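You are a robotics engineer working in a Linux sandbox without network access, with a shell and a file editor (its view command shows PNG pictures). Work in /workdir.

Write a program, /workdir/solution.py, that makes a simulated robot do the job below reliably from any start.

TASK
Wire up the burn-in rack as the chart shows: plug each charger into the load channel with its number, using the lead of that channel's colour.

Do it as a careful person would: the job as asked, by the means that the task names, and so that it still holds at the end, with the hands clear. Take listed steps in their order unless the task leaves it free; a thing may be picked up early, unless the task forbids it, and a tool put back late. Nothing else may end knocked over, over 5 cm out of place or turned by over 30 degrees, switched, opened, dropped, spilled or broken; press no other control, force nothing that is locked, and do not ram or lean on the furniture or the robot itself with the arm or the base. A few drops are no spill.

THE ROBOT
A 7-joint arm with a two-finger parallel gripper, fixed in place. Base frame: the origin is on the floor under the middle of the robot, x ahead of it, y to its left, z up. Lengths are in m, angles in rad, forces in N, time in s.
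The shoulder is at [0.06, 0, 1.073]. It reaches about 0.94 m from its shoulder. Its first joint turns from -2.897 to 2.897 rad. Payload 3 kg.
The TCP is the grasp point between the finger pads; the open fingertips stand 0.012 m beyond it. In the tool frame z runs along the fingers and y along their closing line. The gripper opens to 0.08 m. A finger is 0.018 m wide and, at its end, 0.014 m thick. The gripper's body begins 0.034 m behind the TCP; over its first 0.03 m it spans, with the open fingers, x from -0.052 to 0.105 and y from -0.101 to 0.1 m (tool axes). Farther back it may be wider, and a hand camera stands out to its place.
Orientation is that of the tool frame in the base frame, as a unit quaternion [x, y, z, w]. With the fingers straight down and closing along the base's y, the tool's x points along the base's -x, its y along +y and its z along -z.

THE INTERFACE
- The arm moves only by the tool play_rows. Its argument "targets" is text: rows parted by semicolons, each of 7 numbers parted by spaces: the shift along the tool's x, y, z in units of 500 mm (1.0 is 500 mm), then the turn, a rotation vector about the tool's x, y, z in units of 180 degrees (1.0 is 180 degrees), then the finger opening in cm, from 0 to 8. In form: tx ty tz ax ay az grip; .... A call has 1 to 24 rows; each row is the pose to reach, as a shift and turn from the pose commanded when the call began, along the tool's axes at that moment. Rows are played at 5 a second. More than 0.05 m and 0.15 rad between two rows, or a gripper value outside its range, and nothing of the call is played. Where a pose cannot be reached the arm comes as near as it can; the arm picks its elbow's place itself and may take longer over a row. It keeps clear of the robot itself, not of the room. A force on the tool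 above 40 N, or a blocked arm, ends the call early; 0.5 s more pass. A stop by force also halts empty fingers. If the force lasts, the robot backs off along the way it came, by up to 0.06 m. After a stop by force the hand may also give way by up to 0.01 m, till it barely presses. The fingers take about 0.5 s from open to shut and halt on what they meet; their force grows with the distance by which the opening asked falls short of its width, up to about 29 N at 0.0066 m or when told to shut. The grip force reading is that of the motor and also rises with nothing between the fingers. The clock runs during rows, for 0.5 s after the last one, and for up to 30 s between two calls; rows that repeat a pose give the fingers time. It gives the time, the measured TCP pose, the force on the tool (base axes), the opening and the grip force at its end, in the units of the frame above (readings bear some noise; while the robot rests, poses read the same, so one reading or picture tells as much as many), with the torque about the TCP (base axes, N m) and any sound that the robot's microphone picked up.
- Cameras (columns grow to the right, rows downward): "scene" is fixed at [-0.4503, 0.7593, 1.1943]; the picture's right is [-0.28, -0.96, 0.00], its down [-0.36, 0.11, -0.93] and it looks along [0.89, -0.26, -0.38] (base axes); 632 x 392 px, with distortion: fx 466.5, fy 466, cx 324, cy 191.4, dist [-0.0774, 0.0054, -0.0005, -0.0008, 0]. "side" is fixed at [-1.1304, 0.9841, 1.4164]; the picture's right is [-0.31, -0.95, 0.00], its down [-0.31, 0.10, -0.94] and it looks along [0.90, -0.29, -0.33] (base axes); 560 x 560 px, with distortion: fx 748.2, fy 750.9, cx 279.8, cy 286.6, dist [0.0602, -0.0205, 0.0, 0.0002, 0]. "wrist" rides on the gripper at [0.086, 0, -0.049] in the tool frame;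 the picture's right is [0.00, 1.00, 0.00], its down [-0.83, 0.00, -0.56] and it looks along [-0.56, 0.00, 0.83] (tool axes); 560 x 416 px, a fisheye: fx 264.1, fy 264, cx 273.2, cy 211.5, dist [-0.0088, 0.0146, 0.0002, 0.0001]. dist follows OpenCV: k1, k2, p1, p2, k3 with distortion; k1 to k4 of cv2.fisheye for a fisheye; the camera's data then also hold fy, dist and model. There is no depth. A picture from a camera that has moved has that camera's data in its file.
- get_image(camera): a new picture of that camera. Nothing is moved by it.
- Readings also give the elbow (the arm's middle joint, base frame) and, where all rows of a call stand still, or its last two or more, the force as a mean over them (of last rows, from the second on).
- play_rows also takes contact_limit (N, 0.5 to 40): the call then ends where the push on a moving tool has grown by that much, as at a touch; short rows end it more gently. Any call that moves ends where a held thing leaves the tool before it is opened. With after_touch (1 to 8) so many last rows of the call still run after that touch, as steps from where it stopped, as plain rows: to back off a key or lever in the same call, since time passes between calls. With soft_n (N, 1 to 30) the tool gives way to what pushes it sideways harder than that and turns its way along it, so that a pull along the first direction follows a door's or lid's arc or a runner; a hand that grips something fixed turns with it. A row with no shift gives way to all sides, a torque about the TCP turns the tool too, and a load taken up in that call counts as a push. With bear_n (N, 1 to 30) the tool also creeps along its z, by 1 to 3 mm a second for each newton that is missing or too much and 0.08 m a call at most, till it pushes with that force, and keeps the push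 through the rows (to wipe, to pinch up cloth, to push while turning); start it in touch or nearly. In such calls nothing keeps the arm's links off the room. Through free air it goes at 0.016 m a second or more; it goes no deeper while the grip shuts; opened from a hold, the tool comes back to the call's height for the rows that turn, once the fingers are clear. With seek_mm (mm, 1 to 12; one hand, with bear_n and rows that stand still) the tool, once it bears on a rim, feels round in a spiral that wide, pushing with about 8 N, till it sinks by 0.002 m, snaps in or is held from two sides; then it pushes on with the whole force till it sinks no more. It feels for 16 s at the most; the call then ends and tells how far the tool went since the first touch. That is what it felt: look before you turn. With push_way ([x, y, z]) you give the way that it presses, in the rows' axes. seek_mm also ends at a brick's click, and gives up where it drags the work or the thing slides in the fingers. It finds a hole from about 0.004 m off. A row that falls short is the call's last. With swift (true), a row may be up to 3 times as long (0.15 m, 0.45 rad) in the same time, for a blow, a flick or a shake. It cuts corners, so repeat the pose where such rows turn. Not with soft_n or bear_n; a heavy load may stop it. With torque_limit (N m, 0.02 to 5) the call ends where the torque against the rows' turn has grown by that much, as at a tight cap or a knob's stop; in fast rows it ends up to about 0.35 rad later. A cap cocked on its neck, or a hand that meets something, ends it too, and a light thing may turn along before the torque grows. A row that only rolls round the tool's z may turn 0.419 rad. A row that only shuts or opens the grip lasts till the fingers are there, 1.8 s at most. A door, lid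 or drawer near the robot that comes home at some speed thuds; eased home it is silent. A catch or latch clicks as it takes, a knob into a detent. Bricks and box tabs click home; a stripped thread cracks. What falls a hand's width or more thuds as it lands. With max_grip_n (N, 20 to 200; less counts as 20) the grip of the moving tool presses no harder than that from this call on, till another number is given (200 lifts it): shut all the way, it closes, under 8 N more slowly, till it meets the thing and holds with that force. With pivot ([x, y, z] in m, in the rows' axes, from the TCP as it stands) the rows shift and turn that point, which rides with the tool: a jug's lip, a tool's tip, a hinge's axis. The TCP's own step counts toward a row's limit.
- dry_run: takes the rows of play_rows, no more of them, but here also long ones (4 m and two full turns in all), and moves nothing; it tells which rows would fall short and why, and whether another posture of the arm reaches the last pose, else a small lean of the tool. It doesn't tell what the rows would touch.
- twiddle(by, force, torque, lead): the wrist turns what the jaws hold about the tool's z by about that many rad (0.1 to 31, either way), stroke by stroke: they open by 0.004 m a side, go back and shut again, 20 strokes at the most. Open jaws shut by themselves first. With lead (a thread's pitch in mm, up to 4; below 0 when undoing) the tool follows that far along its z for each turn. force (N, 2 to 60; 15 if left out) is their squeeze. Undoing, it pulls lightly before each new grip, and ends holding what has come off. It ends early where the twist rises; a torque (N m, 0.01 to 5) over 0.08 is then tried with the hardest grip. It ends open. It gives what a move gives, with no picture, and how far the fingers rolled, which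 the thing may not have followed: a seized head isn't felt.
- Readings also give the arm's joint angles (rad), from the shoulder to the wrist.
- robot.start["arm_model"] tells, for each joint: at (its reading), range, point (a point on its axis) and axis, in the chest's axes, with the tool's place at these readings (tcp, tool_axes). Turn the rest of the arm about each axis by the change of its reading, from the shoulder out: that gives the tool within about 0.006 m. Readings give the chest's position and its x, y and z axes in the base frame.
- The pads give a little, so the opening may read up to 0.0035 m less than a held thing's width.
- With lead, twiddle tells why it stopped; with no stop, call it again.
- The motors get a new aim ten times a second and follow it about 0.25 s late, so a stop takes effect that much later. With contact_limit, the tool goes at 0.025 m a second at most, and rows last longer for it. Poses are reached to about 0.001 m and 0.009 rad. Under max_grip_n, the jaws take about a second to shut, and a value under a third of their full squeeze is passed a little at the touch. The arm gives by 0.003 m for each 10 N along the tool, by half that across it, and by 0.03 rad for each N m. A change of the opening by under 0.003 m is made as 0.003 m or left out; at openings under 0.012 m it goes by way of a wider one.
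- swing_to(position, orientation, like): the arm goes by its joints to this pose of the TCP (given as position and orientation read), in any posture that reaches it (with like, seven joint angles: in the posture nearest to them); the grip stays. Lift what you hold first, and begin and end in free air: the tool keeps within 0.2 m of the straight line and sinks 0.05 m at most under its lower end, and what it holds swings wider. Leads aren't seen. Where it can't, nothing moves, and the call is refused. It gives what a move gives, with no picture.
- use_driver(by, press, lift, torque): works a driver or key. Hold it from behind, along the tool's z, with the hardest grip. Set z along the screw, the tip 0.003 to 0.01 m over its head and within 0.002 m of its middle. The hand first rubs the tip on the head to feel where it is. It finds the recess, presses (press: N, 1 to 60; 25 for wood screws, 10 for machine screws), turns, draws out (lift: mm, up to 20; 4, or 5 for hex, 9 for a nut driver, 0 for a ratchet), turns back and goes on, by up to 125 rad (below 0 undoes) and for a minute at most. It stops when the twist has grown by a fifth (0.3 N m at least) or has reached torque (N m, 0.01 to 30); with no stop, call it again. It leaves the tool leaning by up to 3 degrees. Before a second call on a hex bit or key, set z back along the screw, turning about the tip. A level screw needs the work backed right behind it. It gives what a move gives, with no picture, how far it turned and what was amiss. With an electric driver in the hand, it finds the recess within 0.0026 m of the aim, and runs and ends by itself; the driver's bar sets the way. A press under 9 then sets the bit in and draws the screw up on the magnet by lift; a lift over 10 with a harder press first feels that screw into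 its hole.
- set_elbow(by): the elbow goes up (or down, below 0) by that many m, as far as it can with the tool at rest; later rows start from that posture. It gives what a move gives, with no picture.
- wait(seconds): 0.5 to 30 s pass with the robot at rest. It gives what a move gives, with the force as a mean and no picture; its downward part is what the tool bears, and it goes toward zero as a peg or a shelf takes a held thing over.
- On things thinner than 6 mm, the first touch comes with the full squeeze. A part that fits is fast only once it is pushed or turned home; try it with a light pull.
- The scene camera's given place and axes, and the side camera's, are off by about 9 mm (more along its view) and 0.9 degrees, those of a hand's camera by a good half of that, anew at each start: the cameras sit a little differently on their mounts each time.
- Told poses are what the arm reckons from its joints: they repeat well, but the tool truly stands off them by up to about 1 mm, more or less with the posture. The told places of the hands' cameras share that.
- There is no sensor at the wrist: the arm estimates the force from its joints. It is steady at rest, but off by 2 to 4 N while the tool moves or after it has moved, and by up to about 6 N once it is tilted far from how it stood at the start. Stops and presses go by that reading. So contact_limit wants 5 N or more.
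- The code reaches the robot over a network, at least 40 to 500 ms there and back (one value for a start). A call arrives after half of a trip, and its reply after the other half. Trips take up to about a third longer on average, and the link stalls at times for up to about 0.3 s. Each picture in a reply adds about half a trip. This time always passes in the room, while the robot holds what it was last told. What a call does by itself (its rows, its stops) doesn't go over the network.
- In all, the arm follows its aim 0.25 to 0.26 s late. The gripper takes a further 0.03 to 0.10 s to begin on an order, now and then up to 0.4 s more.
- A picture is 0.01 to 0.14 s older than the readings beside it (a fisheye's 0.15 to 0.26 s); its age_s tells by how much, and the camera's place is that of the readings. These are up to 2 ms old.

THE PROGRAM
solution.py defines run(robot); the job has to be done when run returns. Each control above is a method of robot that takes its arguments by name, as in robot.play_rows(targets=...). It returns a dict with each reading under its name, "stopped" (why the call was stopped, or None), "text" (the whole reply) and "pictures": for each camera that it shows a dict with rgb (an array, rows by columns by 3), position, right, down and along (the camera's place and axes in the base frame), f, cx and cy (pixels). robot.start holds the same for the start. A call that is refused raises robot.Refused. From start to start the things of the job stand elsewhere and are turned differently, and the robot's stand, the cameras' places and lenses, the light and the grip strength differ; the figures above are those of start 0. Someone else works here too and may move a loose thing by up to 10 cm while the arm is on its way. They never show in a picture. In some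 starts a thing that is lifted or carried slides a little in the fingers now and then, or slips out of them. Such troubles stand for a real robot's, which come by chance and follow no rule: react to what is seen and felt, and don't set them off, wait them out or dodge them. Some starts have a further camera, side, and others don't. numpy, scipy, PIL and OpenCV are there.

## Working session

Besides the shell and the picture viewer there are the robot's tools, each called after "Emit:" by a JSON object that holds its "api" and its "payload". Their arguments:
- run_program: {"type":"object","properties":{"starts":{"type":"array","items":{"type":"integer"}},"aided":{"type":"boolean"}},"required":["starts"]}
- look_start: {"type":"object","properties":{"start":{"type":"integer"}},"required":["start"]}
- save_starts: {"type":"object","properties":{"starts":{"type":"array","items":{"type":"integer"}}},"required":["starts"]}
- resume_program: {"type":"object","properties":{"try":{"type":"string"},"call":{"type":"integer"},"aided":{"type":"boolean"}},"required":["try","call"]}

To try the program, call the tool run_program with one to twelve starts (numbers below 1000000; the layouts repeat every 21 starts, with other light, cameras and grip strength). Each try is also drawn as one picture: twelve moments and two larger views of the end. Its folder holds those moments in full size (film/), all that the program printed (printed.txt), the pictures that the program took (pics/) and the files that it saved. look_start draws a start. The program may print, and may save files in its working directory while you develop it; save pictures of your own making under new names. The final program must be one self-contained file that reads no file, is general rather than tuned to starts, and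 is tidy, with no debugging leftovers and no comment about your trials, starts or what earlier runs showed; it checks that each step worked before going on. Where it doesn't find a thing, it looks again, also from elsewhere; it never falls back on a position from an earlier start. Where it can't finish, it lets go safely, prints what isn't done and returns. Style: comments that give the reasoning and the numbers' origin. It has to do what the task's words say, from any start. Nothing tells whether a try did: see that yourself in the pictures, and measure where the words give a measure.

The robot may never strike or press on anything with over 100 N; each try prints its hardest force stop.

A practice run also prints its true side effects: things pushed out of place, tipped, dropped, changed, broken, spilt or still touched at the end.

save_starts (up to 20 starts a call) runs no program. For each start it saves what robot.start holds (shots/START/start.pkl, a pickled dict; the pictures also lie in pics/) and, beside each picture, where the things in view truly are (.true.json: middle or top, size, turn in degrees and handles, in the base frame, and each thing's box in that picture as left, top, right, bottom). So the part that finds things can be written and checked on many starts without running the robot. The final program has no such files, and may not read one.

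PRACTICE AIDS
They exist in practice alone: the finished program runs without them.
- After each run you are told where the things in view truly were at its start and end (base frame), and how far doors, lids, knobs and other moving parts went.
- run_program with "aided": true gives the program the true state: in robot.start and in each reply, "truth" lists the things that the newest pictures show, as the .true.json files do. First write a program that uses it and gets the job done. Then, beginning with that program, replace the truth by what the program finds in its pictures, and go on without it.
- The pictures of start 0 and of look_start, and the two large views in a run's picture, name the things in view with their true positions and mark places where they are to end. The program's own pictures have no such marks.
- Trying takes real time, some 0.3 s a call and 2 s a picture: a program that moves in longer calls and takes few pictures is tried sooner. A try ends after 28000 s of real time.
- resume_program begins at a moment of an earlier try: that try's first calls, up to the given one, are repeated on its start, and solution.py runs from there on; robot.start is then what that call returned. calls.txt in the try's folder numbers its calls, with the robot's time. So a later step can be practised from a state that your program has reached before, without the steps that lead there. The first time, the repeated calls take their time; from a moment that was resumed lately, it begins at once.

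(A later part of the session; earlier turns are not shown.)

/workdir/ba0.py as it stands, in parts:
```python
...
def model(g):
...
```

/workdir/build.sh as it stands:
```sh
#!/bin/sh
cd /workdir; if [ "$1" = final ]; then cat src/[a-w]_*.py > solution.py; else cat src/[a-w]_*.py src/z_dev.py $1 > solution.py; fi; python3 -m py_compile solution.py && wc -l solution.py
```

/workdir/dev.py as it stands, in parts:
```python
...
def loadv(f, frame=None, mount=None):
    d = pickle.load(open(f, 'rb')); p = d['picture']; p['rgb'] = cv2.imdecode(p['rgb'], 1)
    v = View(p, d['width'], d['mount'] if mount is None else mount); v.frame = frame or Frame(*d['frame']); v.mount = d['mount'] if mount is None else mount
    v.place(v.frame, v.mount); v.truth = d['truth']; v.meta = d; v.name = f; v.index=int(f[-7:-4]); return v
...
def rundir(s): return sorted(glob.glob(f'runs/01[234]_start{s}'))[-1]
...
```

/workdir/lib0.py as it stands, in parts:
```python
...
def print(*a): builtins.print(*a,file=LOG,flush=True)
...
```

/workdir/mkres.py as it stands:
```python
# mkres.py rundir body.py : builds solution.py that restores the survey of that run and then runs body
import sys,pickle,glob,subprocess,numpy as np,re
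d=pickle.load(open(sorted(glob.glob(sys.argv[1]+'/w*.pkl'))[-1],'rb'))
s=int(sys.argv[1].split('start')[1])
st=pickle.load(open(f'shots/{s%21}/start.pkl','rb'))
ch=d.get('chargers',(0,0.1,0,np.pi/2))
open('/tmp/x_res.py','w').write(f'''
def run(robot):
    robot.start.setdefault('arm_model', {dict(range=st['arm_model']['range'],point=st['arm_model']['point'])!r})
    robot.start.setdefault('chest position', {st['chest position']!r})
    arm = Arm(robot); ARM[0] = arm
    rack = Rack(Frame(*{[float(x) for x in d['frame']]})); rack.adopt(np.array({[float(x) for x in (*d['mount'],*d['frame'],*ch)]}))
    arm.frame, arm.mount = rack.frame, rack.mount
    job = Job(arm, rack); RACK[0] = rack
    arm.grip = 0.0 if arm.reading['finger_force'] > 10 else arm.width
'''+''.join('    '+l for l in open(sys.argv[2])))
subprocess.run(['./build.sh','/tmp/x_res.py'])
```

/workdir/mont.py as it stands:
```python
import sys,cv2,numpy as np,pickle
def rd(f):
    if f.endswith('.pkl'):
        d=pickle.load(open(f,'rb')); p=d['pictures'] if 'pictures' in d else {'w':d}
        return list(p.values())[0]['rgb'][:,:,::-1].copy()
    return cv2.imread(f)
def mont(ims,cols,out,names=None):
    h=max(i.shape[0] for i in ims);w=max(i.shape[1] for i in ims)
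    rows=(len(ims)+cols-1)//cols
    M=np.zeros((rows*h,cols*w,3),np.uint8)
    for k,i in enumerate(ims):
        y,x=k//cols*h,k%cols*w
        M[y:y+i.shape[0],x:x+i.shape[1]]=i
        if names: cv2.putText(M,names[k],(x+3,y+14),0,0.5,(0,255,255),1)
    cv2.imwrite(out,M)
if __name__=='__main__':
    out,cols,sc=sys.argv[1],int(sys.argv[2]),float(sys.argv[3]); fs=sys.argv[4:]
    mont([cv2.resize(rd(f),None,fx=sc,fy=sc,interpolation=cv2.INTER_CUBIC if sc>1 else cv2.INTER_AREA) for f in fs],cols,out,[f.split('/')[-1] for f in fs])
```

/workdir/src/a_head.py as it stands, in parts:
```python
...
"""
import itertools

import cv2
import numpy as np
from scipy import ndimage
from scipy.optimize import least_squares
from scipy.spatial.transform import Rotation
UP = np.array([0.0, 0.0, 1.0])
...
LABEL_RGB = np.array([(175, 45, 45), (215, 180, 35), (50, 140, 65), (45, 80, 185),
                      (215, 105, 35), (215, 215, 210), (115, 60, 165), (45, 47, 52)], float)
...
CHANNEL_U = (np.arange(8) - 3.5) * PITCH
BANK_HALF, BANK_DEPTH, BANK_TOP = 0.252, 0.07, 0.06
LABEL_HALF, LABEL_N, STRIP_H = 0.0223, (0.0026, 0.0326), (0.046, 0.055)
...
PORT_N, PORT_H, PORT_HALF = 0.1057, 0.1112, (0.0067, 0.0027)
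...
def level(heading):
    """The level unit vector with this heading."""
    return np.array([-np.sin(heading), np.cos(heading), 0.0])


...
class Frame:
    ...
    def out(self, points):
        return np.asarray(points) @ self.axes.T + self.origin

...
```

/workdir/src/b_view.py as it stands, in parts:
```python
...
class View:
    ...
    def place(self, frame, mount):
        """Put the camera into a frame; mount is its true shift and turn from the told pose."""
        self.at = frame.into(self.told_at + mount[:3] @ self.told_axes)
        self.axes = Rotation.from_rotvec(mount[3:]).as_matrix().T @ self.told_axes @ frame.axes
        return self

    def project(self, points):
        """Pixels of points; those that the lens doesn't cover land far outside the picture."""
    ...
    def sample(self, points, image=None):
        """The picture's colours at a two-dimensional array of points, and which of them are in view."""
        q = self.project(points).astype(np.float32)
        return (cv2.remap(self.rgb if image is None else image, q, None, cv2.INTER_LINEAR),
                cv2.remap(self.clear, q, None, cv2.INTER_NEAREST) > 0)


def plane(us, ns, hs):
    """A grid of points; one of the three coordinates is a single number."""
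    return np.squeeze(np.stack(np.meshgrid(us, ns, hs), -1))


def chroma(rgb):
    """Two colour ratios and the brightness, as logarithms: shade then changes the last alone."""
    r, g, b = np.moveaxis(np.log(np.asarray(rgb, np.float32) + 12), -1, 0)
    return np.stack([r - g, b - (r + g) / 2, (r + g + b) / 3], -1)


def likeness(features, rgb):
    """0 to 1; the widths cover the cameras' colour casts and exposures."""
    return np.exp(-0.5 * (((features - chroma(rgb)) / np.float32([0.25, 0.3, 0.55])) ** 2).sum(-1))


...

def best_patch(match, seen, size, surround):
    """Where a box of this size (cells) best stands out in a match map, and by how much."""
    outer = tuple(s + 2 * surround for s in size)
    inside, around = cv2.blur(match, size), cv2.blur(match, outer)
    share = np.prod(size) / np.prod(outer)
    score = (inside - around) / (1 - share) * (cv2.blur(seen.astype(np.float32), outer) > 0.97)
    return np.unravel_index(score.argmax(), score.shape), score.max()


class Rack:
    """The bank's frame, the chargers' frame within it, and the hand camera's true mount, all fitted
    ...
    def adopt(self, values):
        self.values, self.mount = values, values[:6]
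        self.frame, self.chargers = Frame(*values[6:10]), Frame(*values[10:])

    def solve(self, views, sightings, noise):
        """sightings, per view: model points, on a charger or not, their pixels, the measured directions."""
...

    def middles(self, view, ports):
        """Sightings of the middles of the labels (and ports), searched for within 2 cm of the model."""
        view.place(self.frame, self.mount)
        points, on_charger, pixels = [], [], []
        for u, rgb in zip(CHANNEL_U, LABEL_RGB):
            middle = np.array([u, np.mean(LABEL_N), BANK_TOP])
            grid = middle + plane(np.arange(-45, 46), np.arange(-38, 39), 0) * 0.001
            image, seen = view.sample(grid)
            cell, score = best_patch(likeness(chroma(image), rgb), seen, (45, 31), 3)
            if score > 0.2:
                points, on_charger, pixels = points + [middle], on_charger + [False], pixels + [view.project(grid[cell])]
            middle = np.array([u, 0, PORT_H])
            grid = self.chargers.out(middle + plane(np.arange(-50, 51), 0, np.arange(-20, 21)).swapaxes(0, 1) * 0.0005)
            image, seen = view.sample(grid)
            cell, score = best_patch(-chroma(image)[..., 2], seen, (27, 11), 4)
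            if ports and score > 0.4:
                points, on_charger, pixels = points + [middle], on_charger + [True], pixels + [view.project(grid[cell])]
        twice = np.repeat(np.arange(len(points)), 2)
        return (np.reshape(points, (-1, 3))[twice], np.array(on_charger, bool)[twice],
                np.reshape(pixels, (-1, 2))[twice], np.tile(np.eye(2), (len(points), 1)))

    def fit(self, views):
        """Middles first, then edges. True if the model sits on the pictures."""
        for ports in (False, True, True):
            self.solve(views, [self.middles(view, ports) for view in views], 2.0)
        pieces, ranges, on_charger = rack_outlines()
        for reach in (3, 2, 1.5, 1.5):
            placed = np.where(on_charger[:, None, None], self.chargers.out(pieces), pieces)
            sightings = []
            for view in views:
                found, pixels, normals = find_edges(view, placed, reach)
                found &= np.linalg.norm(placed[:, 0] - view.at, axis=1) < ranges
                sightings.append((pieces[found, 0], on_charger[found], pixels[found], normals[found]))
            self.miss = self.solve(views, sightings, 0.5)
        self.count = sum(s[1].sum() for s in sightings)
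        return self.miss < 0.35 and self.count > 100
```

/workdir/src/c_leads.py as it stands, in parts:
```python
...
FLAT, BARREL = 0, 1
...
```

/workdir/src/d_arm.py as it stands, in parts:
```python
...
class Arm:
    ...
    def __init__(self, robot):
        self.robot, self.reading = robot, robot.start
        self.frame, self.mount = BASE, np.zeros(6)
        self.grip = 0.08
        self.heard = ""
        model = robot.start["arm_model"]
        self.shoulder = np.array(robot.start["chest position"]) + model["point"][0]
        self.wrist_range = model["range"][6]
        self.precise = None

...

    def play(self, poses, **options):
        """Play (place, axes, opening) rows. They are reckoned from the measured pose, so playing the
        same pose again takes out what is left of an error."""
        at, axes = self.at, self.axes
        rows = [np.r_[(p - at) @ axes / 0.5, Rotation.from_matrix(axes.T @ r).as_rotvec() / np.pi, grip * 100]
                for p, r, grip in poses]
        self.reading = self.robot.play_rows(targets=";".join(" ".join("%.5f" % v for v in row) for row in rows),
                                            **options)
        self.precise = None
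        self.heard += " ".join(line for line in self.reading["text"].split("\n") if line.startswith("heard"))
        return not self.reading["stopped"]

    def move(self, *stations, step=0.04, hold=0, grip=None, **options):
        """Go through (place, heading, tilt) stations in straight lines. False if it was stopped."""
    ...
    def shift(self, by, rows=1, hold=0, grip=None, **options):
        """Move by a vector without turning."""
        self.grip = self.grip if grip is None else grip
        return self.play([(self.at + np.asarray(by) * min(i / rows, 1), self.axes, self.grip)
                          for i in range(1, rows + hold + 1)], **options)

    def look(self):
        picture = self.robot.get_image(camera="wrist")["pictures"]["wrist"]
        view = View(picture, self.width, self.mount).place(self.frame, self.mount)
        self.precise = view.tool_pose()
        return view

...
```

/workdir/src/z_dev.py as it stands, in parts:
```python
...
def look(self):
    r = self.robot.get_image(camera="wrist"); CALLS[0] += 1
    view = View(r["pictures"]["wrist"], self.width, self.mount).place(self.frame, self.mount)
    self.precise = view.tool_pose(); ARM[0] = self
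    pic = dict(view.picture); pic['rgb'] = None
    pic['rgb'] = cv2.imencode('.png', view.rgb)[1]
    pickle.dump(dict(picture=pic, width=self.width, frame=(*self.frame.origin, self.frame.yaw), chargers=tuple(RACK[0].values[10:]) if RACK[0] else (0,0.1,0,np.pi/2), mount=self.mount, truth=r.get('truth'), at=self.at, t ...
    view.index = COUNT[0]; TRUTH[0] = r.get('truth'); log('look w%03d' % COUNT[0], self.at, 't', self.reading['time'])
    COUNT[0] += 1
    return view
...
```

```bash
cd /workdir; python3 - <<'E'
s=open('src/b_view.py').read()
s=s.replace('''def best_patch(match, seen, size, surround):
    """Where a box of this size (cells) best stands out in a match map, and by how much."""
    outer = tuple(s + 2 * surround for s in size)
    inside, around = cv2.blur(match, size), cv2.blur(match, outer)
    share = np.prod(size) / np.prod(outer)
    score = (inside - around) / (1 - share) * (cv2.blur(seen.astype(np.float32), outer) > 0.97)
    return np.unravel_index(score.argmax(), score.shape), score.max()
''','''def patch_scores(match, seen, size, surround):
    """By how much a box of this size (cells) stands out from its surround, all over a match map."""
    outer = tuple(s + 2 * surround for s in size)
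    inside, around = cv2.blur(match, size), cv2.blur(match, outer)
    share = np.prod(size) / np.prod(outer)
    return (inside - around) / (1 - share) * (cv2.blur(seen.astype(np.float32), outer) > 0.97)
''')
old=s[s.index("    def middles(self"):s.index("        twice = np.repeat")]
new='''    def port_scores(self, view, us):
        """A grid on the chargers' faces, in steps of 0.5 mm, and how like a port's middle each point is."""
        grid = self.chargers.out(plane(us, 0, PORT_H + np.arange(-20, 21) * 0.0005).swapaxes(0, 1))
        image, seen = view.sample(grid)
        return grid, patch_scores(-chroma(image)[..., 2], seen, (27, 11), 4)

    def find_row(self, views):
        """The chargers stand up to half a pitch to one side of the bank, so one port alone can't tell
        which it is: slide all eight along together."""
        us, shifts = np.arange(-0.35, 0.35, 0.0005), np.arange(-0.06, 0.06, 0.001)
        scores = np.max([self.port_scores(view, us)[1].max(0) for view in views], 0)
        values = self.values.copy()
        values[10] += shifts[np.interp(CHANNEL_U + shifts[:, None], us, scores).sum(1).argmax()]
        self.adopt(values)

    def middles(self, view, ports):
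        """Sightings of the middles of the labels (and ports), searched for within 2 cm of the model."""
        view.place(self.frame, self.mount)
        points, on_charger, pixels = [], [], []
        for u, rgb in zip(CHANNEL_U, LABEL_RGB):
            label = np.array([u, np.mean(LABEL_N), BANK_TOP])
            grid = label + plane(np.arange(-45, 46), np.arange(-38, 39), 0) * 0.001
            image, seen = view.sample(grid)
            searches = [(label, False, 0.2, grid, patch_scores(likeness(chroma(image), rgb), seen, (45, 31), 3))]
            if ports:
                searches.append(((u, 0, PORT_H), True, 0.4, *self.port_scores(view, u + np.arange(-50, 51) * 0.0005)))
            for middle, is_port, least, grid, scores in searches:
                if scores.max() > least:
                    points.append(middle)
                    on_charger.append(is_port)
                    pixels.append(view.project(grid.reshape(-1, 3)[scores.argmax()]))
'''
s=s.replace(old,new)
s=s.replace('''        for ports in (False, True, True):
            self.solve(views, [self.middles(view, ports) for view in views], 2.0)
''','''        self.solve(views, [self.middles(view, False) for view in views], 2.0)
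        self.find_row(views)
        for _ in range(2):
            self.solve(views, [self.middles(view, True) for view in views], 2.0)
''')
open('src/b_view.py','w').write(s)
s=open('src/a_head.py').read().replace("from scipy import ndimage\n","")
open('src/a_head.py','w').write(s)
E
grep -c ndimage src/*.py; cat > t21.py <<'E'
exec(open('dev.py').read())
import re
for d in [rundir(s) for s in range(21)]+sorted(glob.glob('runs/016*')):
    F=sorted(glob.glob(d+'/w*.pkl')); V=[loadv(f) for f in F[:14]]
    # the survey's views: eight after the last overview
    fr=[tuple(v.meta['frame']) for v in V]
    i=next(i for i in range(len(V)) if V[i].meta['mount'].any()); S=V[i-8:i]
    r=Rack(S[0].frame)
    r.solve(S,[r.middles(v,False) for v in S],2.0)
    us, shifts = np.arange(-0.35, 0.35, 0.0005), np.arange(-0.1, 0.1, 0.001)
    sc=np.max([r.port_scores(view, us)[1].max(0) for view in S], 0); tot=np.interp(CHANNEL_U + shifts[:, None], us, sc).sum(1)
    j=tot.argmax(); second=tot[abs(shifts-shifts[j])>0.02].max()
    r=Rack(S[0].frame); ok=r.fit(S)
    print(d[5:],ok,'shift %.3f best %.2f second %.2f'%(shifts[j],tot[j],second),(r.values[10:13]*1000).round(1),'%.3f'%(r.values[13]-np.pi/2),'miss %.2f'%r.miss,r.count,'dframe',((r.frame.origin-V[i].frame.origin)*1000).round(1))
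E
python3 t21.py
```

```text
src/a_head.py:0
src/b_view.py:0
src/c_leads.py:0
src/d_arm.py:0
src/e_survey.py:0
src/f_grip.py:0
src/g_job.py:0
src/x_probe.py:0
src/x_survey.py:0
src/z_dev.py:0
012_start0 True shift -0.006 best 8.55 second 7.82 [ -5.8 104.8   0.6] -0.000 miss 0.23 225 dframe [0. 0. 0.]
012_start1 True shift 0.012 best 8.53 second 7.79 [ 12.2 104.1   0.6] -0.006 miss 0.20 220 dframe [0. 0. 0.]
013_start2 True shift 0.000 best 8.12 second 7.24 [ 0.  93.5  0.5] 0.000 miss 0.19 252 dframe [-0. -0.  0.]
013_start3 True shift -0.020 best 8.45 second 7.70 [-19.7  99.4   0.5] 0.003 miss 0.18 212 dframe [ 0. -0.  0.]
013_start4 True shift -0.008 best 10.44 second 9.35 [ -8.1 102.1   0.4] 0.001 miss 0.24 230 dframe [-0. -0. -0.]
013_start5 True shift 0.000 best 7.45 second 6.68 [ 0.1 93.6  0.5] -0.000 miss 0.21 253 dframe [ 0.  0. -0.]
013_start6 True shift 0.000 best 8.47 second 7.58 [ 0.  93.5  0.5] 0.000 miss 0.22 251 dframe [ 0. -0.  0.]
013_start7 True shift -0.004 best 9.06 second 8.20 [ -4.7 100.    0.4] 0.020 miss 0.25 249 dframe [ 0.  0. -0.]
013_start8 True shift -0.003 best 10.34 second 9.36 [ -2.6 104.2   0.5] -0.008 miss 0.25 220 dframe [-0.  0.  0.]
013_start9 True shift 0.000 best 8.74 second 7.78 [ 0.1 93.5  0.5] -0.000 miss 0.26 255 dframe [ 0.  0. -0.]
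013_start10 True shift 0.015 best 9.33 second 8.37 [ 14.4 100.2   0.3] 0.000 miss 0.22 246 dframe [-0.  0. -0.]
013_start11 True shift 0.021 best 10.08 second 9.11 [ 20.5 103.    0.5] -0.005 miss 0.22 217 dframe [-0.  0. -0.]
013_start12 True shift 0.029 best 8.44 second 7.63 [28.1 99.4  0.5] -0.003 miss 0.18 226 dframe [0. 0. 0.]
013_start13 True shift 0.000 best 8.36 second 7.42 [ 0.2 93.6  0.5] 0.000 miss 0.21 268 dframe [ 0. -0. -0.]
014_start14 True shift 0.002 best 8.59 second 7.75 [-0.  93.6  0.5] 0.001 miss 0.24 254 dframe [-0.  0.  0.]
014_start15 True shift 0.000 best 7.37 second 6.65 [ 0.1 93.5  0.5] 0.001 miss 0.17 271 dframe [ 0.  0. -0.]
014_start16 True shift 0.000 best 7.32 second 6.56 [-0.  93.6  0.6] 0.001 miss 0.17 268 dframe [ 0. -0.  0.]
014_start17 True shift -0.015 best 8.72 second 7.81 [-15.2  99.8   0.4] -0.016 miss 0.20 237 dframe [-0.  0. -0.]
012_start18 True shift 0.000 best 8.09 second 7.26 [ 0.1 93.6  0.2] -0.001 miss 0.23 263 dframe [-0. -0.  0.]
014_start19 True shift -0.001 best 8.64 second 7.81 [ 0.1 93.5  0.5] 0.001 miss 0.26 226 dframe [0. 0. 0.]
012_start20 True shift 0.000 best 8.21 second 7.32 [ 0.1 93.5  0.6] -0.000 miss 0.22 243 dframe [-0.  0.  0.]
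016_start0 True shift -0.006 best 8.56 second 7.86 [ -5.8 104.8   0.7] -0.000 miss 0.23 224 dframe [ 0. -0.  0.]
016_start14 True shift 0.001 best 8.65 second 7.75 [-0.  93.5  0.5] 0.001 miss 0.23 252 dframe [ 0. -0.  0.]
016_start2 True shift 0.000 best 8.09 second 7.28 [ 0.1 93.6  0.5] 0.000 miss 0.19 251 dframe [-0. -0.  0.]
016_start5 True shift 0.000 best 7.52 second 6.75 [ 0.  93.6  0.5] -0.000 miss 0.21 251 dframe [-0. -0.  0.]
```

```bash
cd /workdir; python3 - <<'E'
s=open('src/d_arm.py').read()
old=s[s.index("        self.reading = self.robot.play_rows("):s.index("        return not self.reading[\"stopped\"]")]
new='''        self.reading = self.listen(self.robot.play_rows(
            targets=";".join(" ".join("%.5f" % v for v in row) for row in rows), **options))
        self.precise = None
'''
s=s.replace(old,new)
s=s.replace('''        self.heard = ""
''','''        self.sounds = []
''')
s=s.replace('''    def play(self, poses, **options):''','''    def listen(self, reply):
        """A plug snaps as it goes home and pops as it comes out."""
        self.sounds += re.findall("snap|pop", " ".join(re.findall("^heard.*", reply["text"], re.MULTILINE)))
        return reply

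    def play(self, poses, **options):''')
s=s.replace('''picture = self.robot.get_image(camera="wrist")["pictures"]["wrist"]''','''picture = self.listen(self.robot.get_image(camera="wrist"))["pictures"]["wrist"]''')
open('src/d_arm.py','w').write(s)
s=open('src/a_head.py').read().replace("import itertools\n","import itertools\nimport re\n")
open('src/a_head.py','w').write(s)
s=open('src/z_dev.py').read().replace('r = self.robot.get_image(camera="wrist");','r = self.listen(self.robot.get_image(camera="wrist"));')
open('src/z_dev.py','w').write(s)
E
cat > /tmp/b.py <<'E'
mouth, heading = job.mouth(6, BARREL); way = level(heading)
at, tilt = arm.at, arm.tilt
arm.shift(np.zeros(3), hold=3, bear_n=24, push_way=list(way @ arm.axes))
for pitch in (0.06, 0.12, 0.18, 0.06, -0.06, -0.12, 0):
    turn = Rotation.from_rotvec(np.cross(way, UP) * pitch)
    if 'snap' in arm.sounds: break
    arm.move((mouth + turn.apply(at - mouth), heading, tilt + pitch), hold=4, bear_n=24, push_way=list(way @ arm.axes))
arm.shift(np.zeros(3), hold=2)
E
python3 mkres.py runs/016_start14 /tmp/b.py
```

```text
1233 solution.py
```

Emit:
{"api": "resume_program", "payload": {"try": "016_start14", "call": 100}}

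```text
start 14: the program ran to its end; ended at 203 s after 3 calls; force stops 0; side effects: bi purple lead b is still touched; bi purple lead is still touched; picture: runs/020_start14/film.png
truly, at the start (base frame, m): red lead middle [0.097, 0.378, 0.742]; red flat plug middle [0.133, 0.464, 0.745], turned -36.0 degrees; red barrel plug middle [0.167, 0.441, 0.745], turned -35.0 degrees; yellow lead middle [-0.109, 0.693, 0.742]; yellow flat plug middle [-0.041, 0.757, 0.745], turned -60.0 degrees; yellow barrel plug middle [-0.02, 0.722, 0.745], turned -60.0 degrees; green lead middle [0.209, 0.413, 0.742]; green flat plug middle [0.245, 0.499, 0.745], turned -35.0 degrees; green barrel plug middle [0.278, 0.476, 0.745], turned -35.0 degrees; blue lead middle [-0.025, 0.567, 0.742]; blue flat plug middle [0.021, 0.648, 0.745], turned -42.0 degrees; blue barrel plug middle [0.051, 0.621, 0.745], turned -42.0 degrees; orange lead middle [0.321, 0.204, 0.742]; orange flat plug middle [0.336, 0.296, 0.745], turned -22.0 degrees; orange barrel plug middle [0.374, 0.281, 0.745], turned -22.0 degrees; white lead middle [0.122, 0.459, 0.742]
truly, at the end (base frame, m): red lead middle [0.097, 0.378, 0.742]; red flat plug middle [0.133, 0.464, 0.745], turned -36.0 degrees; red barrel plug middle [0.167, 0.441, 0.745], turned -35.0 degrees; yellow lead middle [-0.109, 0.693, 0.742]; yellow flat plug middle [-0.041, 0.757, 0.745], turned -60.0 degrees; yellow barrel plug middle [-0.02, 0.722, 0.745], turned -60.0 degrees; green lead middle [0.209, 0.413, 0.742]; green flat plug middle [0.245, 0.499, 0.745], turned -35.0 degrees; green barrel plug middle [0.278, 0.476, 0.745], turned -35.0 degrees; blue lead middle [-0.025, 0.567, 0.742]; blue flat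 plug middle [0.021, 0.648, 0.745], turned -42.0 degrees; blue barrel plug middle [0.051, 0.621, 0.745], turned -42.0 degrees; orange lead middle [0.321, 0.204, 0.742]; orange flat plug middle [0.336, 0.296, 0.745], turned -22.0 degrees; orange barrel plug middle [0.374, 0.281, 0.745], turned -22.0 degrees; white lead middle [0.122, 0.459, 0.742]
```

```bash
cd /workdir; cut -c1-250 $(ls -d runs/* | tail -1)/log.txt
```

```text
 #1 t200 4 at [155.4, -17.3, 40.2] miss 0.7 h-0.00 t-0.01 q7 -0.18 F [3.7, -21.1, 10.2] w 0.0101 {'bear_n': 24}
 #2 t202 5 at [155.5, -15.8, 38.8] miss 2.7 h-0.00 t0.04 q7 -0.20 F [2.3, -23.5, 9.5] w 0.0101 {'bear_n': 24} heard: snap
 #3 t203 3 at [155.4, -15.8, 38.8] miss 0.1 h-0.00 t0.04 q7 -0.20 F [2.4, -25.1, 9.3] w 0.0101 
```

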